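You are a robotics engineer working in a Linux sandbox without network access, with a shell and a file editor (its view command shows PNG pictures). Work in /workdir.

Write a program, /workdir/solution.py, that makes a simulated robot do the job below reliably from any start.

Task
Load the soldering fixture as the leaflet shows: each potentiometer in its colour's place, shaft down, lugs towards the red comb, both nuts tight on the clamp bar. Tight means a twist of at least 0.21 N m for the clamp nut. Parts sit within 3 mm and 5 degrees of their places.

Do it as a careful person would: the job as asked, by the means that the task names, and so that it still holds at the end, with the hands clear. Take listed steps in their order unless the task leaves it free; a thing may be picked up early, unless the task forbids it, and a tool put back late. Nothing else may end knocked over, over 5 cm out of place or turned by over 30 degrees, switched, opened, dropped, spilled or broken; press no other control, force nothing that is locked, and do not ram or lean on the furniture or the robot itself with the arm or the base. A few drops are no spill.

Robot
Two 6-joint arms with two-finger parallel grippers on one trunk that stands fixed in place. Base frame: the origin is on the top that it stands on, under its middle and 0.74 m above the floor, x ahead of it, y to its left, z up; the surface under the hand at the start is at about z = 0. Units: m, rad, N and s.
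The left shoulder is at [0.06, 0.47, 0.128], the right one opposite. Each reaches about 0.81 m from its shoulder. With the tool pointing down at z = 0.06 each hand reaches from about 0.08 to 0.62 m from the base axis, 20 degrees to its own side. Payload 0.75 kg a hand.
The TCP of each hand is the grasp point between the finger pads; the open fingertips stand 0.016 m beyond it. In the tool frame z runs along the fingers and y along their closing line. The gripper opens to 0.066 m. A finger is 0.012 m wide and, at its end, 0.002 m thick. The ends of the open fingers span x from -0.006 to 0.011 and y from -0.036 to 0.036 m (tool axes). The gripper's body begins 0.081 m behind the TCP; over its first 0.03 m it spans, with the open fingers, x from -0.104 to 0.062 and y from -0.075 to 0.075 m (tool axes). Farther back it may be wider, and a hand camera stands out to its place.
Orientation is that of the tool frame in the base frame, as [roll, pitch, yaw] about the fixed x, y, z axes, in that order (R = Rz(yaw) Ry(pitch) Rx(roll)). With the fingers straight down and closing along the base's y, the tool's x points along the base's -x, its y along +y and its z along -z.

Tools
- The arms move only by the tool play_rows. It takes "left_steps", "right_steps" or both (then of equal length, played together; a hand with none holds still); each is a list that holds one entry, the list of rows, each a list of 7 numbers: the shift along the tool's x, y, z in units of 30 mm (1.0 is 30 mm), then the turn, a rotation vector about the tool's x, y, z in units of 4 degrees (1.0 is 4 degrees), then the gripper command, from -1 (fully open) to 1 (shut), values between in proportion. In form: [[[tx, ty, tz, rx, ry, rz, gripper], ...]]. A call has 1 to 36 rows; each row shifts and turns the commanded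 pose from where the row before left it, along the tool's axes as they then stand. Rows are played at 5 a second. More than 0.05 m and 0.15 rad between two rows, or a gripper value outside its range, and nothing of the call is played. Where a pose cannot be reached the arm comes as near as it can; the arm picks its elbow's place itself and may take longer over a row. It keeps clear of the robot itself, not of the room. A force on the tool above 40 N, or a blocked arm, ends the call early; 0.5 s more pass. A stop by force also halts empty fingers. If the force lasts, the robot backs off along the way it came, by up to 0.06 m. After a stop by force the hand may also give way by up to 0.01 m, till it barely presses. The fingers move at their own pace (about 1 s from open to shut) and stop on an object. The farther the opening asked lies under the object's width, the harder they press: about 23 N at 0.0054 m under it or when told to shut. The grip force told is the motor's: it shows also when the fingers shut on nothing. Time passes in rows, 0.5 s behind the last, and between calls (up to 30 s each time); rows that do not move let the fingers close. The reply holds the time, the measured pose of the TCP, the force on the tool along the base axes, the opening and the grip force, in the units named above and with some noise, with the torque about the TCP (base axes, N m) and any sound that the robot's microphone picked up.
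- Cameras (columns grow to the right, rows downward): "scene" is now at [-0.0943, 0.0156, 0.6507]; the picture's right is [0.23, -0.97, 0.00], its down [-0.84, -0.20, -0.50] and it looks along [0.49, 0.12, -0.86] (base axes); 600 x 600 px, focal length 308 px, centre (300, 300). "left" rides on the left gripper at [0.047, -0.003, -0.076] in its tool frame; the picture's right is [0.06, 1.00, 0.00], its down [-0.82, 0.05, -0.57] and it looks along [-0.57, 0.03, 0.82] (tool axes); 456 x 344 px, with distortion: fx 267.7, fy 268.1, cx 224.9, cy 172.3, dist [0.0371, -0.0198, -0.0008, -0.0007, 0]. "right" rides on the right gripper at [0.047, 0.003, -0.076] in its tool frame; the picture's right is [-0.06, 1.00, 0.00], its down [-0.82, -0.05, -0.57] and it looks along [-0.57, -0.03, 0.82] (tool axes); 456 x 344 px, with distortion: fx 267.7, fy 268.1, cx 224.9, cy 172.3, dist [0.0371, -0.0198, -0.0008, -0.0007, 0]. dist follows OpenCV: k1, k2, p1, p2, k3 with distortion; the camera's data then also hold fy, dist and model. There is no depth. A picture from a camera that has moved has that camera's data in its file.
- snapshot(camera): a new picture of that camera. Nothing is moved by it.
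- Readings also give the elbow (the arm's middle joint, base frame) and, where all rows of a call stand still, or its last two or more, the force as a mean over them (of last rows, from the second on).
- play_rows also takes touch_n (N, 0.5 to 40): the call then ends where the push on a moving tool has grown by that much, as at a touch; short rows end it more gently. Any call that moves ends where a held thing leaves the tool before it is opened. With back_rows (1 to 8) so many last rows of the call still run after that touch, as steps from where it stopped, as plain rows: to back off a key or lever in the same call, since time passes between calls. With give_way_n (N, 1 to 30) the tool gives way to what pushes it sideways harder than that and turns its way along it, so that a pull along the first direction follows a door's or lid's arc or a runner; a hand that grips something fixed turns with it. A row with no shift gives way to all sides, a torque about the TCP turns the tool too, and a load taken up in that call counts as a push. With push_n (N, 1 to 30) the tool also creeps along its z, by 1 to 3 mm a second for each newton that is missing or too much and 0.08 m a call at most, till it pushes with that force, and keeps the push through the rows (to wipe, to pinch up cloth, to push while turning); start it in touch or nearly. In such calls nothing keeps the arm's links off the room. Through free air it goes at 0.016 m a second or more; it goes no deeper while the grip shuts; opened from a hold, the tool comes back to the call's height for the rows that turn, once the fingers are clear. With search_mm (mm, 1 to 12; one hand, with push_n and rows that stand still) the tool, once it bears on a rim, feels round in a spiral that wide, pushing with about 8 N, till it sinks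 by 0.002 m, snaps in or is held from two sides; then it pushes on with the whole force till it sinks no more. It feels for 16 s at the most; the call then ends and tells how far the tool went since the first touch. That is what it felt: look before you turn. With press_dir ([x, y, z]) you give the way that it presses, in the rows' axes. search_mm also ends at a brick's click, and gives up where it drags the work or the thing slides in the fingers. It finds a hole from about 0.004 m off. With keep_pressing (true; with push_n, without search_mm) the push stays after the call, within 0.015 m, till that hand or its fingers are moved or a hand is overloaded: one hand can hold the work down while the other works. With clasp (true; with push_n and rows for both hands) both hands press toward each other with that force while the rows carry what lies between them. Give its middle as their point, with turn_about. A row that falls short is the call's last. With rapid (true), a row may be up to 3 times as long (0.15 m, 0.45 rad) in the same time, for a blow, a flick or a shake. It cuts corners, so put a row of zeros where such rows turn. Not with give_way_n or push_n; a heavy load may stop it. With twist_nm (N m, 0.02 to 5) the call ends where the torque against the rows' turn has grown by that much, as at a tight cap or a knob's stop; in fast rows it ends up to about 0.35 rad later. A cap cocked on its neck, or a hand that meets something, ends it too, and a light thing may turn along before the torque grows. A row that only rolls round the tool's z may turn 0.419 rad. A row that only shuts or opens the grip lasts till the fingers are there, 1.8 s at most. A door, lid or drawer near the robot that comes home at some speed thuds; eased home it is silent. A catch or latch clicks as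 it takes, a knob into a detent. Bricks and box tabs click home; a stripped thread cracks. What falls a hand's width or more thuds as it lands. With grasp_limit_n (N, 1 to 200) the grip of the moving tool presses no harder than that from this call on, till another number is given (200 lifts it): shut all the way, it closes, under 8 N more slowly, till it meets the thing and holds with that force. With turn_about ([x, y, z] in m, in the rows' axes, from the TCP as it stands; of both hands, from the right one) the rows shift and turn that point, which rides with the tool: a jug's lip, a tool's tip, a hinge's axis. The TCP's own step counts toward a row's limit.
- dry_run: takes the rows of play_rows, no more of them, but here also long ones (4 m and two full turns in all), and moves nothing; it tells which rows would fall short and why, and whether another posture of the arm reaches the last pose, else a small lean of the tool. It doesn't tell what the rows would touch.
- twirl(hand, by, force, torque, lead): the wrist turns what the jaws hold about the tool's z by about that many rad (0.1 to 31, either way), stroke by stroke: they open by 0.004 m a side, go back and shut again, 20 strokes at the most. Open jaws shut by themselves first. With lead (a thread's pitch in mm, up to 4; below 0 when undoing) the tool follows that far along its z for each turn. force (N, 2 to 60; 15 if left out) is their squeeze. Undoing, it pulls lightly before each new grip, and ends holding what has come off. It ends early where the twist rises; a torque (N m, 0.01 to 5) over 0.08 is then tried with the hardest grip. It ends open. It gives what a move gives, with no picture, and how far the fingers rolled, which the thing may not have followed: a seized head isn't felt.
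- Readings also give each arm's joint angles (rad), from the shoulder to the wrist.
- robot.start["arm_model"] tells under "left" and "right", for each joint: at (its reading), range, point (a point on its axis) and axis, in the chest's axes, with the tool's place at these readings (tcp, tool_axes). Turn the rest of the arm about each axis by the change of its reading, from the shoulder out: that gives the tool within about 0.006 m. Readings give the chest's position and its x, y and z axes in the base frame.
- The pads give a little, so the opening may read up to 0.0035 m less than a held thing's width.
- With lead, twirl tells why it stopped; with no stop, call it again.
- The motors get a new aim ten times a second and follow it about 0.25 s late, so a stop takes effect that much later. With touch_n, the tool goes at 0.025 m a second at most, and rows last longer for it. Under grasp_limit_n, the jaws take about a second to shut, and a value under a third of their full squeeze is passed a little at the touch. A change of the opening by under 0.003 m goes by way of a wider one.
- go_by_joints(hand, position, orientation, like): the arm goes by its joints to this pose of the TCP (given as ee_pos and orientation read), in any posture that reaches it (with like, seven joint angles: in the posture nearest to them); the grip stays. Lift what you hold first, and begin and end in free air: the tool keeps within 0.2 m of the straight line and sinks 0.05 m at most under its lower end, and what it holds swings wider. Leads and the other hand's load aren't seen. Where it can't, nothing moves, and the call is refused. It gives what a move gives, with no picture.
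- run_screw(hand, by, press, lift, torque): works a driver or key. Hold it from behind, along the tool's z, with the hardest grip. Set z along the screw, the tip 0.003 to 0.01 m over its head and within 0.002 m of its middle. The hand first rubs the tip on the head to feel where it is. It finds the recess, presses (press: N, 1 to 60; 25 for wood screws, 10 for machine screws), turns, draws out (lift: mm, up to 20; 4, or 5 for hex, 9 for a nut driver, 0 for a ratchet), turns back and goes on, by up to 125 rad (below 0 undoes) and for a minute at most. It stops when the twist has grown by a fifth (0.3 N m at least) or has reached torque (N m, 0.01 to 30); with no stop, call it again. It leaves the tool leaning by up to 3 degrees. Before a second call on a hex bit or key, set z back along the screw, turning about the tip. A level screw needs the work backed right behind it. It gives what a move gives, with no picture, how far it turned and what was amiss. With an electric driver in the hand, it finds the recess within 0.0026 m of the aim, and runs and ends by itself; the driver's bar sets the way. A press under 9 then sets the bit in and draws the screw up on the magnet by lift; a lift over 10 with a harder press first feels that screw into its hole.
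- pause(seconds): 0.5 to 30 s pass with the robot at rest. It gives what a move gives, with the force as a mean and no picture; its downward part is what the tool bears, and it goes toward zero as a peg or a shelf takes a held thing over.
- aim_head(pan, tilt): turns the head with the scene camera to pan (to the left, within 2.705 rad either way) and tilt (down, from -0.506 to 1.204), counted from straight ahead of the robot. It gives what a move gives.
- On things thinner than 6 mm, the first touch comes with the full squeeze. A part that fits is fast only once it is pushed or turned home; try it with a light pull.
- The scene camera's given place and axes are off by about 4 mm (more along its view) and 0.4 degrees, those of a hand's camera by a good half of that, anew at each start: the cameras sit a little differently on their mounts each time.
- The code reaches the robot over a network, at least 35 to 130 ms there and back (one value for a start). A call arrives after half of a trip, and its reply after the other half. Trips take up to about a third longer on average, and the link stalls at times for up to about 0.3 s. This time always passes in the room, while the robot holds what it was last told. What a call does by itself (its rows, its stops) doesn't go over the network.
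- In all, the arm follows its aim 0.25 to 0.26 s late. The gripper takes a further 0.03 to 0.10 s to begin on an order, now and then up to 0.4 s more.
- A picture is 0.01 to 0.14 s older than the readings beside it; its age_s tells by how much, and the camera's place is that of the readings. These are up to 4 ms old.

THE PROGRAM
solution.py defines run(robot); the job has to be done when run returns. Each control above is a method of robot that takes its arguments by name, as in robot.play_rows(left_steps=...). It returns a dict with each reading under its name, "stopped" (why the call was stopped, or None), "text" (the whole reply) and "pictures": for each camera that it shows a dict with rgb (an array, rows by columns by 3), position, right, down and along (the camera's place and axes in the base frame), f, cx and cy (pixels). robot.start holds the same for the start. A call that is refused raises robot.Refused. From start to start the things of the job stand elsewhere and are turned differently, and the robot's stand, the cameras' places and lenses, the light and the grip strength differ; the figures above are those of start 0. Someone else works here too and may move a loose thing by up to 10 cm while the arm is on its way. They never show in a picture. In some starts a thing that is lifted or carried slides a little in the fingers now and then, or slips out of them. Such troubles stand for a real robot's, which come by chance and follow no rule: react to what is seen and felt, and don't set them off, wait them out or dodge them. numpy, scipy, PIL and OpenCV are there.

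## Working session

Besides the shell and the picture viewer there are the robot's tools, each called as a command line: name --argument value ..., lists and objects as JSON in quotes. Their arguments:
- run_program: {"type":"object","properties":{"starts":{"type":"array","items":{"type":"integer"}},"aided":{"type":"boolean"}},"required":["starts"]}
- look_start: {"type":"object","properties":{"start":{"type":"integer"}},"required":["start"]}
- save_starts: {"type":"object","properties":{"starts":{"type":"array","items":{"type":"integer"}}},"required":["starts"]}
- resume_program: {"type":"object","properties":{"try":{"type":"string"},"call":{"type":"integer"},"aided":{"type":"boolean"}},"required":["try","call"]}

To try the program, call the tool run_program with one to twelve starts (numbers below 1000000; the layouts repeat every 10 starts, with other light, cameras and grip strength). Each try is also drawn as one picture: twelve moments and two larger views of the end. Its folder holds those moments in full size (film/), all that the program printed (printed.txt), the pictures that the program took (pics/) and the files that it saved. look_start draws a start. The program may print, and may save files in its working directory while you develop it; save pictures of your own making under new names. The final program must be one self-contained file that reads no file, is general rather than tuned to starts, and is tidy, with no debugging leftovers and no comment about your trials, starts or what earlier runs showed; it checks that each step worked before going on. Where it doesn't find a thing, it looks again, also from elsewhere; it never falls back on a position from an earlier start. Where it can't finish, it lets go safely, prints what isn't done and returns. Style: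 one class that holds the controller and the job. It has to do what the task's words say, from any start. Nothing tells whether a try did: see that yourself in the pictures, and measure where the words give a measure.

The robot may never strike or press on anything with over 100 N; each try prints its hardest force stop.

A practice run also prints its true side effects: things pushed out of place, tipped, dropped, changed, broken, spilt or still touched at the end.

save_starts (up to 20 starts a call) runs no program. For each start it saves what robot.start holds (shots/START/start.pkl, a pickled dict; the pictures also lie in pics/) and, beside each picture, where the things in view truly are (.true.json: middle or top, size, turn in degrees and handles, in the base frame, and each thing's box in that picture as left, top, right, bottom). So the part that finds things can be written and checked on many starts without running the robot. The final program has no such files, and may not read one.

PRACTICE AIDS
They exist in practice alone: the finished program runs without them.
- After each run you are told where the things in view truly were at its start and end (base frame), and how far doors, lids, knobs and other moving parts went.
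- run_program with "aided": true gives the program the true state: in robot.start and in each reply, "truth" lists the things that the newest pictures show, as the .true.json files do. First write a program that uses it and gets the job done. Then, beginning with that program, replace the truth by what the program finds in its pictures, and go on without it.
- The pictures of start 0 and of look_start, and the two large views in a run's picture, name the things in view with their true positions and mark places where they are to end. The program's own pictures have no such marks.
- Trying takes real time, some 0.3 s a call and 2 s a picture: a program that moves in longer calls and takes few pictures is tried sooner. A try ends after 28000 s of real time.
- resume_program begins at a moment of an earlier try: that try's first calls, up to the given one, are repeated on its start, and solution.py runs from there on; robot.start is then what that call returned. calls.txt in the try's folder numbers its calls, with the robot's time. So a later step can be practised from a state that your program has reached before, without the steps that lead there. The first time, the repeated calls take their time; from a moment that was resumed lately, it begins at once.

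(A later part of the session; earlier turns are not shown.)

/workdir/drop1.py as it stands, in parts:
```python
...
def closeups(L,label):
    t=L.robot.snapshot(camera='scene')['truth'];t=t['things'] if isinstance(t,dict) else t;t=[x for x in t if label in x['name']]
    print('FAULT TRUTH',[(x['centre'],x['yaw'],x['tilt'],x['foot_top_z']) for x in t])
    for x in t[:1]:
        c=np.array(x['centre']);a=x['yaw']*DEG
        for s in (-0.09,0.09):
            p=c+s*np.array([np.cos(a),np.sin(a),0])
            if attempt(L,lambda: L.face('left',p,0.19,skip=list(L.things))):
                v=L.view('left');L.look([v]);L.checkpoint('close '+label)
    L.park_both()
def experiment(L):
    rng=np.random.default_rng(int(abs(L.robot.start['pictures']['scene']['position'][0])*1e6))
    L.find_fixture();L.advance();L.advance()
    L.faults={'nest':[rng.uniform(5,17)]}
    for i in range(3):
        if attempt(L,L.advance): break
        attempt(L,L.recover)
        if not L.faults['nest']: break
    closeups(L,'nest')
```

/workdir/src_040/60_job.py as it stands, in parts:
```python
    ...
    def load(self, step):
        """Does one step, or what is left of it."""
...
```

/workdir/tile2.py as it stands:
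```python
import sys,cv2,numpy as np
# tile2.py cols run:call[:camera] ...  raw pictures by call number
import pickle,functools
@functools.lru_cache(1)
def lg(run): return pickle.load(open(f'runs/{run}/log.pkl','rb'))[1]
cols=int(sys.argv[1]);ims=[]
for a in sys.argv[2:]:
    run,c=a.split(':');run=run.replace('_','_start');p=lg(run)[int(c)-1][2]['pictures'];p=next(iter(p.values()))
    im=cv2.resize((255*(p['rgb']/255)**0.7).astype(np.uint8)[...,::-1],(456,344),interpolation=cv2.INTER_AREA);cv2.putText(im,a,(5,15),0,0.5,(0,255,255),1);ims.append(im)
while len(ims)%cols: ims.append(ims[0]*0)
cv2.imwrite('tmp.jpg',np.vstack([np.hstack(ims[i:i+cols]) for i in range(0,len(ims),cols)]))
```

run_program --starts '[0,1,2,3,4,5,6,7,8,9,10,11]' --aided true

```text
start 0: the program ran to its end; ended at 125 s after 63 calls; force stops 0; side effects: none; picture: runs/044_start0/film.png
truly, at the start (base frame, m): nest bar middle [0.205, -0.105, 0.013], turned -4.0 degrees; clamp bar middle [0.225, -0.197, 0.007], turned 13.0 degrees; lead comb middle [0.294, -0.278, 0.014], turned -177.0 degrees; green potentiometer middle [0.141, 0.342, 0.016], turned 21.0 degrees; green potentiometer middle [0.395, 0.313, 0.016], turned 61.0 degrees; blue potentiometer middle [0.352, 0.523, 0.016], turned 94.0 degrees; green potentiometer middle [0.389, 0.175, 0.016], turned 38.0 degrees; blue potentiometer middle [0.44, 0.332, 0.016], turned -13.0 degrees; blue potentiometer middle [0.343, 0.28, 0.016], turned 44.0 degrees; green potentiometer middle [0.247, 0.542, 0.016], turned 86.0 degrees; blue potentiometer middle [0.157, 0.233, 0.016], turned -151.0 degrees; clamp nut middle [0.138, 0.082, 0.008], turned 68.0 degrees; clamp nut middle [0.377, 0.122, 0.008], turned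 94.0 degrees; thumb nut middle [0.403, -0.468, 0.008], turned 90.0 degrees; thumb nut middle [0.338, -0.468, 0.008], turned 90.0 degrees; spacer middle [0.273, -0.468, 0.017], turned 90.0 degrees
truly, at the end (base frame, m): nest bar middle [0.058, 0.074, 0.013], turned 129.0 degrees; clamp bar middle [0.225, -0.197, 0.007], turned 13.0 degrees; lead comb middle [0.294, -0.278, 0.014], turned -177.0 degrees; green potentiometer middle [0.141, 0.342, 0.016], turned 21.0 degrees; green potentiometer middle [0.395, 0.313, 0.016], turned 61.0 degrees; blue potentiometer middle [0.352, 0.523, 0.016], turned 94.0 degrees; green potentiometer middle [0.389, 0.175, 0.016], turned 38.0 degrees; blue potentiometer middle [0.44, 0.332, 0.016], turned -13.0 degrees; blue potentiometer middle [0.343, 0.28, 0.016], turned 44.0 degrees; green potentiometer middle [0.247, 0.542, 0.016], turned 86.0 degrees; blue potentiometer middle [0.157, 0.233, 0.016], turned -151.0 degrees; clamp nut middle [0.138, 0.082, 0.008], turned 68.0 degrees; clamp nut middle [0.377, 0.122, 0.008], turned 94.0 degrees; dimmer board middle [0.308, -0.365, 0.029], turned 0.0 degrees; spacer middle [0.273, -0.468, 0.017], turned 90.0 degrees; thumb nut middle [0.338, -0.468, 0.008], turned 90.0 degrees
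trouble: the nest part has been moved
trouble: no hand can move the nest part
trouble: no hand can move the nest part
FAULT TRUTH [([0.058, 0.074, 0.013], 129.0, 0, [0.0, 0.025])]

start 1: the program ran to its end; ended at 148 s after 80 calls; force stops 0; side effects: none; picture: runs/044_start1/film.png
truly, at the start (base frame, m): nest bar middle [0.224, -0.045, 0.013], turned 4.0 degrees; clamp bar middle [0.252, -0.11, 0.007], turned 0.0 degrees; lead comb middle [0.315, -0.159, 0.014], turned -4.0 degrees; green potentiometer middle [0.193, 0.241, 0.016], turned -79.0 degrees; green potentiometer middle [0.412, 0.235, 0.016], turned -93.0 degrees; blue potentiometer middle [0.292, 0.531, 0.016], turned 51.0 degrees; green potentiometer middle [0.197, 0.316, 0.016], turned 99.0 degrees; blue potentiometer middle [0.348, 0.576, 0.016], turned -82.0 degrees; blue potentiometer middle [0.154, 0.377, 0.016], turned 43.0 degrees; green potentiometer middle [0.199, 0.165, 0.016], turned -40.0 degrees; blue potentiometer middle [0.377, 0.332, 0.016], turned -28.0 degrees; clamp nut middle [0.375, 0.018, 0.008], turned -26.0 degrees; clamp nut middle [0.364, 0.128, 0.008], turned 135.0 degrees; thumb nut middle [0.403, -0.418, 0.008], turned 90.0 degrees; thumb nut middle [0.338, -0.418, 0.008], turned 90.0 degrees; spacer middle [0.273, -0.418, 0.017], turned 90.0 degrees
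truly, at the end (base frame, m): nest bar middle [0.301, 0.181, 0.069], turned -89.0 degrees; clamp bar middle [0.252, -0.11, 0.007], turned 0.0 degrees; lead comb middle [0.315, -0.159, 0.014], turned -4.0 degrees; green potentiometer middle [0.193, 0.241, 0.016], turned -79.0 degrees; green potentiometer middle [0.412, 0.235, 0.016], turned -93.0 degrees; blue potentiometer middle [0.292, 0.531, 0.016], turned 51.0 degrees; green potentiometer middle [0.197, 0.316, 0.016], turned 99.0 degrees; blue potentiometer middle [0.348, 0.576, 0.016], turned -82.0 degrees; blue potentiometer middle [0.154, 0.377, 0.016], turned 43.0 degrees; green potentiometer middle [0.199, 0.165, 0.016], turned -40.0 degrees; blue potentiometer middle [0.377, 0.332, 0.016], turned -28.0 degrees; clamp nut middle [0.375, 0.018, 0.008], turned -26.0 degrees; clamp nut middle [0.364, 0.128, 0.008], turned 135.0 degrees; spacer middle [0.273, -0.418, 0.017], turned 90.0 degrees; thumb nut middle [0.338, -0.418, 0.008], turned 90.0 degrees; potentiometer rack middle [0.288, 0.455, 0.012], turned -90.0 degrees
FAULT at [0.302, 0.1834, 0.1028] 0.0
trouble: the left arm stopped: FAULT: the held thing left the tool
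FAULT TRUTH [([0.301, 0.181, 0.069], -89.0, 6, [0.044, 0.094])]

start 2: the program ran to its end; ended at 159 s after 75 calls; force stops 0; side effects: none; picture: runs/044_start2/film.png
truly, at the start (base frame, m): nest bar middle [0.404, -0.125, 0.013], turned 0.0 degrees; clamp bar middle [0.349, -0.182, 0.007], turned -5.0 degrees; lead comb middle [0.34, -0.265, 0.014], turned 169.0 degrees; green potentiometer middle [0.335, 0.329, 0.016], turned -86.0 degrees; green potentiometer middle [0.198, 0.544, 0.016], turned -38.0 degrees; blue potentiometer middle [0.44, 0.184, 0.016], turned 149.0 degrees; green potentiometer middle [0.451, 0.461, 0.016], turned 59.0 degrees; blue potentiometer middle [0.162, 0.268, 0.016], turned 48.0 degrees; blue potentiometer middle [0.092, 0.336, 0.016], turned 16.0 degrees; green potentiometer middle [0.19, 0.143, 0.016], turned -56.0 degrees; blue potentiometer middle [0.43, 0.312, 0.016], turned 55.0 degrees; clamp nut middle [0.327, -0.067, 0.008], turned -106.0 degrees; clamp nut middle [0.395, 0.019, 0.008], turned -21.0 degrees; thumb nut middle [0.403, -0.468, 0.008], turned 90.0 degrees; thumb nut middle [0.338, -0.468, 0.008], turned 90.0 degrees; spacer middle [0.273, -0.468, 0.017], turned 90.0 degrees
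truly, at the end (base frame, m): nest bar middle [0.239, 0.084, 0.025], turned -3.0 degrees; clamp bar middle [0.349, -0.182, 0.007], turned -5.0 degrees; lead comb middle [0.34, -0.265, 0.014], turned 169.0 degrees; green potentiometer middle [0.335, 0.329, 0.016], turned -86.0 degrees; green potentiometer middle [0.198, 0.544, 0.016], turned -38.0 degrees; blue potentiometer middle [0.44, 0.184, 0.016], turned 149.0 degrees; green potentiometer middle [0.451, 0.461, 0.016], turned 59.0 degrees; blue potentiometer middle [0.162, 0.268, 0.016], turned 48.0 degrees; blue potentiometer middle [0.092, 0.336, 0.016], turned 16.0 degrees; green potentiometer middle [0.19, 0.143, 0.016], turned -56.0 degrees; blue potentiometer middle [0.43, 0.312, 0.016], turned 55.0 degrees; clamp nut middle [0.327, -0.067, 0.008], turned -106.0 degrees; clamp nut middle [0.395, 0.019, 0.008], turned -21.0 degrees; dimmer board middle [0.308, -0.365, 0.029], turned 0.0 degrees; spacer middle [0.273, -0.468, 0.017], turned 90.0 degrees; potentiometer rack middle [0.288, 0.405, 0.012], turned -90.0 degrees
trouble: the nest part has been moved
FAULT at [0.2421, 0.0872, 0.1454] 0.0
trouble: the left arm stopped: FAULT: the held thing left the tool
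FAULT TRUTH [([0.239, 0.084, 0.025], -3.0, 0, [0.012, 0.037])]

start 3: the program ran to its end; ended at 201 s after 95 calls; force stops 0; side effects: row pot5 is still touched; picture: runs/044_start3/film.png
truly, at the start (base frame, m): nest bar middle [0.194, -0.091, 0.013], turned -179.0 degrees; clamp bar middle [0.132, -0.176, 0.007], turned -3.0 degrees; lead comb middle [0.291, -0.245, 0.014], turned 3.0 degrees; green potentiometer middle [0.552, 0.407, 0.016], turned 24.0 degrees; green potentiometer middle [0.308, 0.35, 0.02], turned 99.0 degrees; blue potentiometer middle [0.129, 0.078, 0.016], turned -98.0 degrees; green potentiometer middle [0.357, 0.516, 0.016], turned 78.0 degrees; blue potentiometer middle [0.381, 0.218, 0.016], turned -108.0 degrees; blue potentiometer middle [0.28, 0.299, 0.02], turned -148.0 degrees; green potentiometer middle [0.342, 0.291, 0.016], turned -17.0 degrees; blue potentiometer middle [0.133, 0.307, 0.016], turned 105.0 degrees; clamp nut middle [0.419, 0.29, 0.008], turned 19.0 degrees; clamp nut middle [0.399, -0.055, 0.008], turned 60.0 degrees; thumb nut middle [0.403, -0.468, 0.008], turned 90.0 degrees; thumb nut middle [0.338, -0.468, 0.008], turned 90.0 degrees; spacer middle [0.273, -0.468, 0.017], turned 90.0 degrees
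truly, at the end (base frame, m): nest bar middle [0.21, 0.083, 0.023], turned 179.0 degrees; clamp bar middle [0.132, -0.176, 0.007], turned -3.0 degrees; lead comb middle [0.291, -0.245, 0.014], turned 3.0 degrees; green potentiometer middle [0.552, 0.407, 0.016], turned 24.0 degrees; green potentiometer middle [0.308, 0.35, 0.02], turned 99.0 degrees; blue potentiometer middle [0.101, 0.021, 0.016], turned 32.0 degrees; green potentiometer middle [0.357, 0.516, 0.016], turned 78.0 degrees; blue potentiometer middle [0.381, 0.218, 0.016], turned -108.0 degrees; green potentiometer middle [0.342, 0.291, 0.016], turned -17.0 degrees; blue potentiometer middle [0.133, 0.307, 0.016], turned 105.0 degrees; clamp nut middle [0.419, 0.29, 0.008], turned 19.0 degrees; clamp nut middle [0.399, -0.055, 0.008], turned 60.0 degrees; dimmer board middle [0.308, -0.365, 0.029], turned 0.0 degrees; potentiometer rack middle [0.288, 0.405, 0.012], turned -90.0 degrees; spacer middle [0.273, -0.468, 0.017], turned 90.0 degrees; thumb nut middle [0.338, -0.468, 0.008], turned 90.0 degrees
FAULT at [0.2755, 0.1012, 0.1676] 0.0
trouble: the left arm stopped: FAULT: the held thing left the tool
FAULT TRUTH [([0.21, 0.083, 0.023], 179.0, 172, [-0.003, 0.049])]

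start 4: the program ran to its end; ended at 126 s after 69 calls; force stops 0; side effects: none; picture: runs/044_start4/film.png
truly, at the start (base frame, m): nest bar middle [0.339, -0.12, 0.013], turned 2.0 degrees; clamp bar middle [0.272, -0.066, 0.007], turned 2.0 degrees; lead comb middle [0.306, -0.244, 0.014], turned 12.0 degrees; green potentiometer middle [0.344, 0.346, 0.016], turned -176.0 degrees; green potentiometer middle [0.191, 0.301, 0.016], turned 46.0 degrees; blue potentiometer middle [0.255, 0.105, 0.016], turned 8.0 degrees; green potentiometer middle [0.439, 0.493, 0.016], turned 122.0 degrees; blue potentiometer middle [0.323, 0.327, 0.016], turned -72.0 degrees; blue potentiometer middle [0.445, 0.282, 0.016], turned -66.0 degrees; green potentiometer middle [0.432, 0.229, 0.016], turned -100.0 degrees; blue potentiometer middle [0.472, 0.125, 0.016], turned -5.0 degrees; clamp nut middle [0.423, 0.097, 0.008], turned 33.0 degrees; clamp nut middle [0.17, 0.2, 0.008], turned -111.0 degrees; thumb nut middle [0.388, -0.468, 0.008], turned 90.0 degrees; spacer middle [0.323, -0.468, 0.017], turned 90.0 degrees; thumb nut middle [0.453, -0.468, 0.008], turned 90.0 degrees
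truly, at the end (base frame, m): nest bar middle [0.175, 0.058, 0.022], turned 114.0 degrees; clamp bar middle [0.272, -0.066, 0.007], turned 2.0 degrees; lead comb middle [0.306, -0.244, 0.014], turned 12.0 degrees; green potentiometer middle [0.344, 0.346, 0.016], turned -176.0 degrees; green potentiometer middle [0.191, 0.301, 0.016], turned 46.0 degrees; blue potentiometer middle [0.255, 0.105, 0.016], turned 8.0 degrees; green potentiometer middle [0.439, 0.493, 0.016], turned 122.0 degrees; blue potentiometer middle [0.323, 0.327, 0.016], turned -72.0 degrees; blue potentiometer middle [0.445, 0.282, 0.016], turned -66.0 degrees; green potentiometer middle [0.432, 0.229, 0.016], turned -100.0 degrees; blue potentiometer middle [0.472, 0.125, 0.016], turned -5.0 degrees; clamp nut middle [0.423, 0.097, 0.008], turned 33.0 degrees; clamp nut middle [0.173, 0.212, 0.008], turned -64.0 degrees; spacer middle [0.323, -0.468, 0.017], turned 90.0 degrees; dimmer board middle [0.358, -0.365, 0.029], turned 0.0 degrees; potentiometer rack middle [0.285, 0.447, 0.012], turned -70.0 degrees
FAULT at [0.1957, 0.0589, 0.1441] 0.0
trouble: the left arm stopped: FAULT: the held thing left the tool
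FAULT TRUTH [([0.175, 0.058, 0.022], 114.0, 91, [0.0, 0.043])]

start 5: the program ran to its end; ended at 226 s after 115 calls; force stops 0; side effects: none; picture: runs/044_start5/film.png
truly, at the start (base frame, m): nest bar middle [0.321, -0.101, 0.013], turned -3.0 degrees; clamp bar middle [0.33, -0.146, 0.007], turned -180.0 degrees; lead comb middle [0.36, -0.234, 0.014], turned 24.0 degrees; green potentiometer middle [0.179, 0.236, 0.016], turned -158.0 degrees; green potentiometer middle [0.341, 0.518, 0.016], turned -62.0 degrees; blue potentiometer middle [0.448, 0.172, 0.016], turned 20.0 degrees; green potentiometer middle [0.349, 0.308, 0.016], turned 143.0 degrees; blue potentiometer middle [0.173, 0.3, 0.016], turned -22.0 degrees; blue potentiometer middle [0.476, 0.366, 0.016], turned 170.0 degrees; green potentiometer middle [0.387, 0.034, 0.016], turned -58.0 degrees; blue potentiometer middle [0.399, 0.113, 0.016], turned -57.0 degrees; clamp nut middle [0.168, 0.129, 0.008], turned -9.0 degrees; clamp nut middle [0.471, 0.062, 0.008], turned -13.0 degrees; potentiometer rack middle [0.338, 0.405, 0.012], turned -90.0 degrees; fixture leaflet middle [0.626, 0.146, 0.133], turned -91.0 degrees; dimmer board middle [0.358, -0.365, 0.029], turned 0.0 degrees
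truly, at the end (base frame, m): nest bar middle [0.439, 0.13, 0.013], turned -91.0 degrees; clamp bar middle [0.33, -0.146, 0.007], turned -180.0 degrees; lead comb middle [0.36, -0.234, 0.014], turned 24.0 degrees; green potentiometer middle [0.179, 0.236, 0.016], turned -158.0 degrees; green potentiometer middle [0.341, 0.518, 0.016], turned -62.0 degrees; blue potentiometer middle [0.494, 0.142, 0.016], turned 45.0 degrees; green potentiometer middle [0.084, 0.129, 0.016], turned -87.0 degrees; blue potentiometer middle [0.173, 0.3, 0.016], turned -22.0 degrees; blue potentiometer middle [0.476, 0.366, 0.016], turned 170.0 degrees; green potentiometer middle [0.469, 0.037, 0.008], turned -133.0 degrees; blue potentiometer middle [0.476, 0.1, 0.008], turned -171.0 degrees; clamp nut middle [0.168, 0.129, 0.008], turned -9.0 degrees; clamp nut middle [0.471, 0.062, 0.008], turned -13.0 degrees; potentiometer rack middle [0.338, 0.405, 0.012], turned -90.0 degrees; dimmer board middle [0.358, -0.365, 0.029], turned 0.0 degrees; spacer middle [0.323, -0.468, 0.017], turned 90.0 degrees
trouble: the right arm stopped: stopped in row 1 (right hand): the held thing left the tool; the commanded pos
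FAULT at [0.348, 0.1298, 0.1034] 0.0
trouble: the left arm stopped: FAULT: the held thing left the tool
FAULT TRUTH [([0.439, 0.13, 0.013], -91.0, 0, [0.0, 0.025])]

start 6: the program ran to its end; ended at 159 s after 77 calls; force stops 0; side effects: none; picture: runs/044_start6/film.png
truly, at the start (base frame, m): nest bar middle [0.308, -0.072, 0.013], turned 7.0 degrees; clamp bar middle [0.323, -0.139, 0.007], turned 2.0 degrees; lead comb middle [0.287, -0.215, 0.014], turned -1.0 degrees; green potentiometer middle [0.451, 0.31, 0.016], turned 15.0 degrees; green potentiometer middle [0.097, 0.157, 0.016], turned 153.0 degrees; blue potentiometer middle [0.167, 0.332, 0.016], turned -28.0 degrees; green potentiometer middle [0.441, 0.019, 0.016], turned 0.0 degrees; blue potentiometer middle [0.504, 0.413, 0.016], turned -91.0 degrees; blue potentiometer middle [0.396, 0.321, 0.016], turned 41.0 degrees; green potentiometer middle [0.447, 0.199, 0.016], turned 35.0 degrees; blue potentiometer middle [0.242, 0.496, 0.016], turned 176.0 degrees; clamp nut middle [0.433, 0.094, 0.008], turned -96.0 degrees; clamp nut middle [0.198, 0.16, 0.008], turned 136.0 degrees; potentiometer rack middle [0.338, 0.405, 0.012], turned -90.0 degrees; fixture leaflet middle [0.598, 0.134, 0.133], turned -87.0 degrees; dimmer board middle [0.358, -0.365, 0.029], turned 0.0 degrees
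truly, at the end (base frame, m): nest bar middle [0.294, 0.102, 0.025], turned -149.0 degrees; clamp bar middle [0.323, -0.139, 0.007], turned 2.0 degrees; lead comb middle [0.287, -0.215, 0.014], turned -1.0 degrees; green potentiometer middle [0.451, 0.31, 0.016], turned 15.0 degrees; green potentiometer middle [0.097, 0.157, 0.016], turned 153.0 degrees; blue potentiometer middle [0.167, 0.332, 0.016], turned -28.0 degrees; green potentiometer middle [0.441, 0.019, 0.016], turned 0.0 degrees; blue potentiometer middle [0.504, 0.413, 0.016], turned -91.0 degrees; blue potentiometer middle [0.396, 0.321, 0.016], turned 41.0 degrees; green potentiometer middle [0.447, 0.199, 0.016], turned 35.0 degrees; blue potentiometer middle [0.242, 0.496, 0.016], turned 176.0 degrees; clamp nut middle [0.433, 0.094, 0.008], turned -96.0 degrees; clamp nut middle [0.198, 0.16, 0.008], turned 136.0 degrees; potentiometer rack middle [0.338, 0.405, 0.012], turned -90.0 degrees; spacer middle [0.323, -0.468, 0.017], turned 90.0 degrees; dimmer board middle [0.358, -0.365, 0.029], turned 0.0 degrees
FAULT at [0.2984, 0.1051, 0.13] 0.0299
trouble: the left arm stopped: FAULT: the held thing left the tool
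FAULT TRUTH [([0.294, 0.102, 0.025], -149.0, 0, [0.012, 0.037])]

start 7: the program ran to its end; ended at 115 s after 61 calls; force stops 0; side effects: none; picture: runs/044_start7/film.png
truly, at the start (base frame, m): nest bar middle [0.306, -0.049, 0.013], turned -6.0 degrees; clamp bar middle [0.36, -0.114, 0.007], turned -2.0 degrees; lead comb middle [0.367, -0.156, 0.014], turned 1.0 degrees; green potentiometer middle [0.437, 0.322, 0.016], turned 146.0 degrees; green potentiometer middle [0.193, 0.469, 0.016], turned -24.0 degrees; blue potentiometer middle [0.492, 0.278, 0.016], turned 9.0 degrees; green potentiometer middle [0.227, 0.565, 0.016], turned 143.0 degrees; blue potentiometer middle [0.462, 0.448, 0.016], turned 77.0 degrees; blue potentiometer middle [0.47, 0.191, 0.016], turned -147.0 degrees; green potentiometer middle [0.166, 0.33, 0.016], turned 102.0 degrees; blue potentiometer middle [0.507, 0.511, 0.016], turned 135.0 degrees; clamp nut middle [0.15, 0.171, 0.008], turned 57.0 degrees; clamp nut middle [0.365, -0.223, 0.008], turned 153.0 degrees; thumb nut middle [0.388, -0.418, 0.008], turned 90.0 degrees; spacer middle [0.323, -0.418, 0.017], turned 90.0 degrees; thumb nut middle [0.453, -0.418, 0.008], turned 90.0 degrees
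truly, at the end (base frame, m): nest bar middle [0.171, 0.009, 0.013], turned 143.0 degrees; clamp bar middle [0.36, -0.114, 0.007], turned -2.0 degrees; lead comb middle [0.367, -0.156, 0.014], turned 1.0 degrees; green potentiometer middle [0.437, 0.322, 0.016], turned 146.0 degrees; green potentiometer middle [0.193, 0.469, 0.016], turned -24.0 degrees; blue potentiometer middle [0.492, 0.278, 0.016], turned 9.0 degrees; green potentiometer middle [0.227, 0.565, 0.016], turned 143.0 degrees; blue potentiometer middle [0.462, 0.448, 0.016], turned 77.0 degrees; blue potentiometer middle [0.47, 0.191, 0.016], turned -147.0 degrees; green potentiometer middle [0.166, 0.33, 0.016], turned 102.0 degrees; blue potentiometer middle [0.507, 0.511, 0.016], turned 135.0 degrees; clamp nut middle [0.174, 0.199, 0.008], turned 104.0 degrees; clamp nut middle [0.365, -0.223, 0.008], turned 153.0 degrees; spacer middle [0.323, -0.418, 0.017], turned 90.0 degrees; potentiometer rack middle [0.338, 0.455, 0.012], turned -90.0 degrees; spacer middle [0.258, -0.418, 0.017], turned 90.0 degrees
FAULT at [0.2604, 0.1005, 0.1351] 0.0
trouble: the left arm stopped: FAULT: the held thing left the tool
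FAULT TRUTH [([0.171, 0.009, 0.013], 143.0, 0, [0.0, 0.025])]

start 8: the program ran to its end; ended at 134 s after 68 calls; force stops 0; side effects: none; picture: runs/044_start8/film.png
truly, at the start (base frame, m): nest bar middle [0.263, -0.116, 0.013], turned -1.0 degrees; clamp bar middle [0.293, -0.173, 0.007], turned 4.0 degrees; lead comb middle [0.341, -0.227, 0.014], turned -178.0 degrees; green potentiometer middle [0.1, 0.209, 0.016], turned -79.0 degrees; green potentiometer middle [0.316, 0.497, 0.016], turned 124.0 degrees; blue potentiometer middle [0.416, 0.293, 0.016], turned 110.0 degrees; green potentiometer middle [0.428, 0.186, 0.016], turned -167.0 degrees; blue potentiometer middle [0.175, 0.152, 0.016], turned -172.0 degrees; blue potentiometer middle [0.435, 0.429, 0.016], turned 26.0 degrees; green potentiometer middle [0.367, 0.313, 0.016], turned -60.0 degrees; blue potentiometer middle [0.414, 0.038, 0.016], turned -50.0 degrees; clamp nut middle [0.156, 0.296, 0.008], turned 12.0 degrees; clamp nut middle [0.159, 0.001, 0.008], turned 83.0 degrees; thumb nut middle [0.403, -0.468, 0.008], turned 90.0 degrees; thumb nut middle [0.338, -0.468, 0.008], turned 90.0 degrees; spacer middle [0.273, -0.468, 0.017], turned 90.0 degrees
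truly, at the end (base frame, m): nest bar middle [0.22, 0.159, 0.025], turned -109.0 degrees; clamp bar middle [0.293, -0.173, 0.007], turned 4.0 degrees; lead comb middle [0.341, -0.227, 0.014], turned -178.0 degrees; green potentiometer middle [0.1, 0.209, 0.016], turned -79.0 degrees; green potentiometer middle [0.316, 0.497, 0.016], turned 124.0 degrees; blue potentiometer middle [0.416, 0.293, 0.016], turned 110.0 degrees; green potentiometer middle [0.428, 0.186, 0.016], turned -167.0 degrees; blue potentiometer middle [0.175, 0.152, 0.016], turned -172.0 degrees; blue potentiometer middle [0.435, 0.429, 0.016], turned 26.0 degrees; green potentiometer middle [0.367, 0.313, 0.016], turned -60.0 degrees; blue potentiometer middle [0.414, 0.038, 0.016], turned -50.0 degrees; clamp nut middle [0.156, 0.296, 0.008], turned 12.0 degrees; clamp nut middle [0.159, 0.001, 0.008], turned 83.0 degrees; dimmer board middle [0.308, -0.365, 0.029], turned 0.0 degrees; potentiometer rack middle [0.288, 0.405, 0.012], turned -90.0 degrees; spacer middle [0.273, -0.468, 0.017], turned 90.0 degrees
FAULT at [0.2645, 0.1398, 0.1605] 0.0
trouble: the left arm stopped: FAULT: the held thing left the tool
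FAULT TRUTH [([0.22, 0.159, 0.025], -109.0, 0, [0.012, 0.037])]

start 9: the program ran to its end; ended at 175 s after 86 calls; force stops 0; side effects: none; picture: runs/044_start9/film.png
truly, at the start (base frame, m): nest bar middle [0.259, -0.085, 0.013], turned -12.0 degrees; clamp bar middle [0.244, -0.18, 0.007], turned -8.0 degrees; lead comb middle [0.285, -0.262, 0.014], turned -2.0 degrees; green potentiometer middle [0.254, 0.522, 0.016], turned 112.0 degrees; green potentiometer middle [0.556, 0.381, 0.016], turned -153.0 degrees; blue potentiometer middle [0.417, 0.258, 0.016], turned -105.0 degrees; green potentiometer middle [0.4, 0.188, 0.016], turned 15.0 degrees; blue potentiometer middle [0.31, 0.472, 0.016], turned -8.0 degrees; blue potentiometer middle [0.164, 0.118, 0.016], turned 121.0 degrees; green potentiometer middle [0.409, 0.496, 0.016], turned 20.0 degrees; blue potentiometer middle [0.461, 0.257, 0.016], turned -18.0 degrees; clamp nut middle [0.455, 0.322, 0.008], turned -88.0 degrees; clamp nut middle [0.472, 0.104, 0.008], turned -176.0 degrees; thumb nut middle [0.388, -0.468, 0.008], turned 90.0 degrees; spacer middle [0.323, -0.468, 0.017], turned 90.0 degrees; thumb nut middle [0.453, -0.468, 0.008], turned 90.0 degrees
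truly, at the end (base frame, m): nest bar middle [0.22, 0.098, 0.022], turned -153.0 degrees; clamp bar middle [0.244, -0.18, 0.007], turned -8.0 degrees; lead comb middle [0.285, -0.262, 0.014], turned -2.0 degrees; green potentiometer middle [0.254, 0.522, 0.016], turned 112.0 degrees; green potentiometer middle [0.556, 0.381, 0.016], turned -153.0 degrees; blue potentiometer middle [0.417, 0.258, 0.016], turned -105.0 degrees; green potentiometer middle [0.4, 0.188, 0.016], turned 15.0 degrees; blue potentiometer middle [0.31, 0.472, 0.016], turned -8.0 degrees; blue potentiometer middle [0.164, 0.118, 0.016], turned 121.0 degrees; green potentiometer middle [0.409, 0.496, 0.016], turned 20.0 degrees; blue potentiometer middle [0.461, 0.257, 0.016], turned -18.0 degrees; clamp nut middle [0.455, 0.322, 0.008], turned -88.0 degrees; clamp nut middle [0.472, 0.104, 0.008], turned -176.0 degrees; dimmer board middle [0.358, -0.365, 0.029], turned 0.0 degrees; spacer middle [0.323, -0.468, 0.017], turned 90.0 degrees; potentiometer rack middle [0.338, 0.405, 0.012], turned -90.0 degrees
trouble: the nest part has been moved
FAULT at [0.2254, 0.1008, 0.1421] 0.03
trouble: the left arm stopped: FAULT: the held thing left the tool
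FAULT TRUTH [([0.22, 0.098, 0.022], -153.0, 4, [0.0, 0.044])]

start 10: the program ran to its end; ended at 164 s after 79 calls; force stops 0; side effects: none; picture: runs/044_start10/film.png
truly, at the start (base frame, m): nest bar middle [0.205, -0.105, 0.013], turned -4.0 degrees; clamp bar middle [0.225, -0.197, 0.007], turned 13.0 degrees; lead comb middle [0.294, -0.278, 0.014], turned -177.0 degrees; green potentiometer middle [0.141, 0.342, 0.016], turned 21.0 degrees; green potentiometer middle [0.395, 0.313, 0.016], turned 61.0 degrees; blue potentiometer middle [0.352, 0.523, 0.016], turned 94.0 degrees; green potentiometer middle [0.389, 0.175, 0.016], turned 38.0 degrees; blue potentiometer middle [0.44, 0.332, 0.016], turned -13.0 degrees; blue potentiometer middle [0.343, 0.28, 0.016], turned 44.0 degrees; green potentiometer middle [0.247, 0.542, 0.016], turned 86.0 degrees; blue potentiometer middle [0.157, 0.233, 0.016], turned -151.0 degrees; clamp nut middle [0.138, 0.082, 0.008], turned 68.0 degrees; clamp nut middle [0.377, 0.122, 0.008], turned 94.0 degrees; thumb nut middle [0.403, -0.468, 0.008], turned 90.0 degrees; thumb nut middle [0.338, -0.468, 0.008], turned 90.0 degrees; spacer middle [0.273, -0.468, 0.017], turned 90.0 degrees
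truly, at the end (base frame, m): nest bar middle [0.332, 0.132, 0.026], turned -97.0 degrees; clamp bar middle [0.225, -0.197, 0.007], turned 13.0 degrees; lead comb middle [0.294, -0.278, 0.014], turned -177.0 degrees; green potentiometer middle [0.141, 0.342, 0.016], turned 21.0 degrees; green potentiometer middle [0.419, 0.363, 0.008], turned -173.0 degrees; blue potentiometer middle [0.352, 0.523, 0.016], turned 94.0 degrees; green potentiometer middle [0.389, 0.175, 0.016], turned 38.0 degrees; blue potentiometer middle [0.44, 0.332, 0.016], turned -13.0 degrees; blue potentiometer middle [0.468, 0.306, 0.008], turned 68.0 degrees; green potentiometer middle [0.247, 0.542, 0.016], turned 86.0 degrees; blue potentiometer middle [0.157, 0.233, 0.016], turned -151.0 degrees; clamp nut middle [0.138, 0.082, 0.008], turned 68.0 degrees; clamp nut middle [0.377, 0.122, 0.008], turned 94.0 degrees; dimmer board middle [0.308, -0.365, 0.029], turned 0.0 degrees; potentiometer rack middle [0.288, 0.405, 0.012], turned -90.0 degrees; spacer middle [0.273, -0.468, 0.017], turned 90.0 degrees
trouble: the nest part has been moved
FAULT at [0.3048, 0.1386, 0.1016] 0.0
trouble: the left arm stopped: FAULT: the held thing left the tool
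FAULT TRUTH [([0.332, 0.132, 0.026], -97.0, 90, [0.012, 0.04])]

start 11: the program ran to its end; ended at 138 s after 73 calls; force stops 0; side effects: none; picture: runs/044_start11/film.png
truly, at the start (base frame, m): nest bar middle [0.224, -0.045, 0.013], turned 4.0 degrees; clamp bar middle [0.252, -0.11, 0.007], turned 0.0 degrees; lead comb middle [0.315, -0.159, 0.014], turned -4.0 degrees; green potentiometer middle [0.193, 0.241, 0.016], turned -79.0 degrees; green potentiometer middle [0.412, 0.235, 0.016], turned -93.0 degrees; blue potentiometer middle [0.292, 0.531, 0.016], turned 51.0 degrees; green potentiometer middle [0.197, 0.316, 0.016], turned 99.0 degrees; blue potentiometer middle [0.348, 0.576, 0.016], turned -82.0 degrees; blue potentiometer middle [0.154, 0.377, 0.016], turned 43.0 degrees; green potentiometer middle [0.199, 0.165, 0.016], turned -40.0 degrees; blue potentiometer middle [0.377, 0.332, 0.016], turned -28.0 degrees; clamp nut middle [0.375, 0.018, 0.008], turned -26.0 degrees; clamp nut middle [0.364, 0.128, 0.008], turned 135.0 degrees; thumb nut middle [0.403, -0.418, 0.008], turned 90.0 degrees; thumb nut middle [0.338, -0.418, 0.008], turned 90.0 degrees; spacer middle [0.273, -0.418, 0.017], turned 90.0 degrees
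truly, at the end (base frame, m): nest bar middle [0.29, 0.128, 0.025], turned -96.0 degrees; clamp bar middle [0.252, -0.11, 0.007], turned 0.0 degrees; lead comb middle [0.315, -0.159, 0.014], turned -4.0 degrees; green potentiometer middle [0.193, 0.241, 0.016], turned -79.0 degrees; green potentiometer middle [0.412, 0.235, 0.016], turned -93.0 degrees; blue potentiometer middle [0.292, 0.531, 0.016], turned 51.0 degrees; green potentiometer middle [0.197, 0.316, 0.016], turned 99.0 degrees; blue potentiometer middle [0.348, 0.576, 0.016], turned -82.0 degrees; blue potentiometer middle [0.154, 0.377, 0.016], turned 43.0 degrees; green potentiometer middle [0.199, 0.165, 0.016], turned -40.0 degrees; blue potentiometer middle [0.377, 0.332, 0.016], turned -28.0 degrees; clamp nut middle [0.375, 0.018, 0.008], turned -26.0 degrees; clamp nut middle [0.364, 0.128, 0.008], turned 135.0 degrees; spacer middle [0.273, -0.418, 0.017], turned 90.0 degrees; thumb nut middle [0.338, -0.418, 0.008], turned 90.0 degrees; potentiometer rack middle [0.288, 0.455, 0.012], turned -90.0 degrees
trouble: the nest part has shifted in the fingers
FAULT at [0.3009, 0.1822, 0.1202] 0.0
trouble: the left arm stopped: FAULT: the held thing left the tool
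FAULT TRUTH [([0.29, 0.128, 0.025], -96.0, 0, [0.012, 0.037])]
```

```bash
cd /workdir && cat > sc.py <<'E'
import sys,cv2,numpy as np,pickle
# sc.py cols run ... : the last scene picture of each run, cropped about the fixture
cols=int(sys.argv[1]);ims=[]
for a in sys.argv[2:]:
    log=pickle.load(open(f'runs/{a.replace("_","_start")}/log.pkl','rb'))[1]
    p=[r['pictures']['scene'] for n,k,r in log if n=='snapshot' and k['camera']=='scene'][-1]
    im=cv2.resize(p['rgb'][190:430,150:450,::-1],None,fx=1.4,fy=1.4,interpolation=cv2.INTER_CUBIC);cv2.putText(im,a,(5,15),0,0.5,(0,255,255),1);ims.append(im)
while len(ims)%cols: ims.append(ims[0]*0)
cv2.imwrite('tmp.jpg',np.vstack([np.hstack(ims[i:i+cols]) for i in range(0,len(ims),cols)]))
E
python sc.py 4 044_{0,1,2,3,4,5,6,7,8,9,10,11}
```

```text
(no output)
```

View /workdir/tmp.jpg

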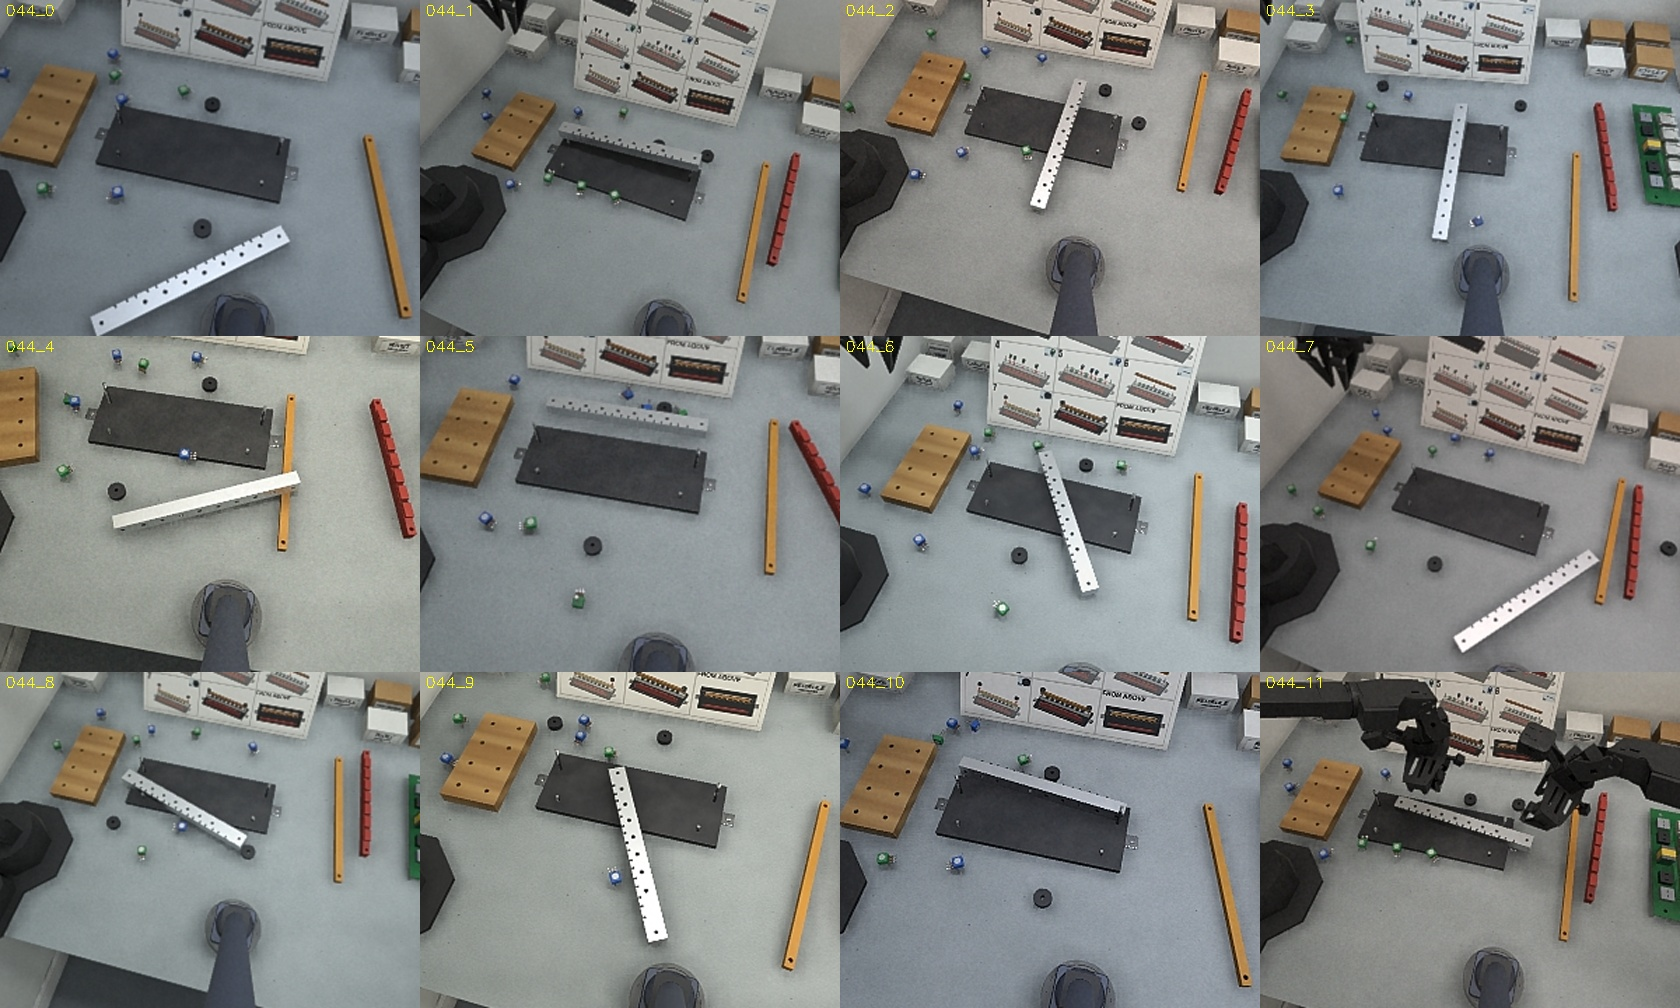

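```bash
cd /workdir && for s in 1 3 4 10 9 5; do grep "CHECKPOINT close" runs/044_start$s/out.txt | awk -v s=$s '{printf "044_%s:%s ", s, $NF}'; done > args.txt; cat args.txt; python tile2.py 4 $(cat args.txt); grep -v "glide\|route" runs/044_start0/out.txt | tail -32 | cut -c1-170 | grep -v "\['scene'\]"
```

```text
044_1:77 044_1:79 044_3:92 044_3:94 044_4:66 044_4:68 044_10:76 044_10:78 044_9:83 044_9:85 044_5:112 044_5:114 [52 98s] SURVEY {'plate': [293.0, 130.0, -0.0], 'leaflet': [487.0, 133.0, -9.0], 'rack': [283.0, 405.0, -0.0], 'clamp': [219.0, -197.0, 0.0], 'comb': [288.0, -278.0, -0.0
[52 98s] CHECKPOINT advance 0 52
[52 98s] plan nest () False 0.1
[52 98s] plan nest ['nut 10', 'nut 9', 'green 2', 'blue 7', 'blue 8', 'green 1', 'blue 5', 'green 4', 'clamp', 'blue 6', 'comb', 'green 3'] False 0.1
[52 98s] BLOCKER nest None
trouble: no hand can move the nest part
[52 98s] CHECKPOINT recover 52
[54 104s] SURVEY {'plate': [293.0, 130.0, -0.0], 'leaflet': [487.0, 133.0, -9.0], 'rack': [283.0, 405.0, -0.0], 'clamp': [219.0, -197.0, 0.0], 'comb': [288.0, -278.0, -0.
[54 104s] CHECKPOINT advance 0 54
[54 104s] plan nest () False 0.2
[54 104s] plan nest ['nut 10', 'nut 9', 'green 2', 'blue 7', 'blue 8', 'green 1', 'blue 5', 'green 4', 'clamp', 'blue 6', 'comb', 'green 3'] False 0.1
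[54 104s] BLOCKER nest None
trouble: no hand can move the nest part
[54 104s] CHECKPOINT recover 54
[56 109s] SURVEY {'plate': [293.0, 130.0, -0.0], 'leaflet': [487.0, 133.0, -9.0], 'rack': [283.0, 405.0, -0.0], 'clamp': [219.0, -197.0, 0.0], 'comb': [288.0, -278.0, -0.
FAULT TRUTH [([0.058, 0.074, 0.013], 129.0, 0, [0.0, 0.025])]
[59 117s]   grip left 0.066 0.066 0.0
[60 117s]   fit 35 ['left'] {'plate': 1.0, 'clamp': 0.99, 'comb': 0.67, 'nest': 0.96, 'nut 10': 1.0} dl -0.33 -0.25 -0.30 0.06 0.02 0.08
[60 117s] CHECKPOINT close nest 60
[62 121s]   fit 36 ['left'] {'plate': 1.0, 'clamp': 1.0, 'nest': 0.98, 'nut 10': 0.96} dl -0.10 0.25 0.11 0.02 -0.02 0.02
[62 121s] CHECKPOINT close nest 62
```

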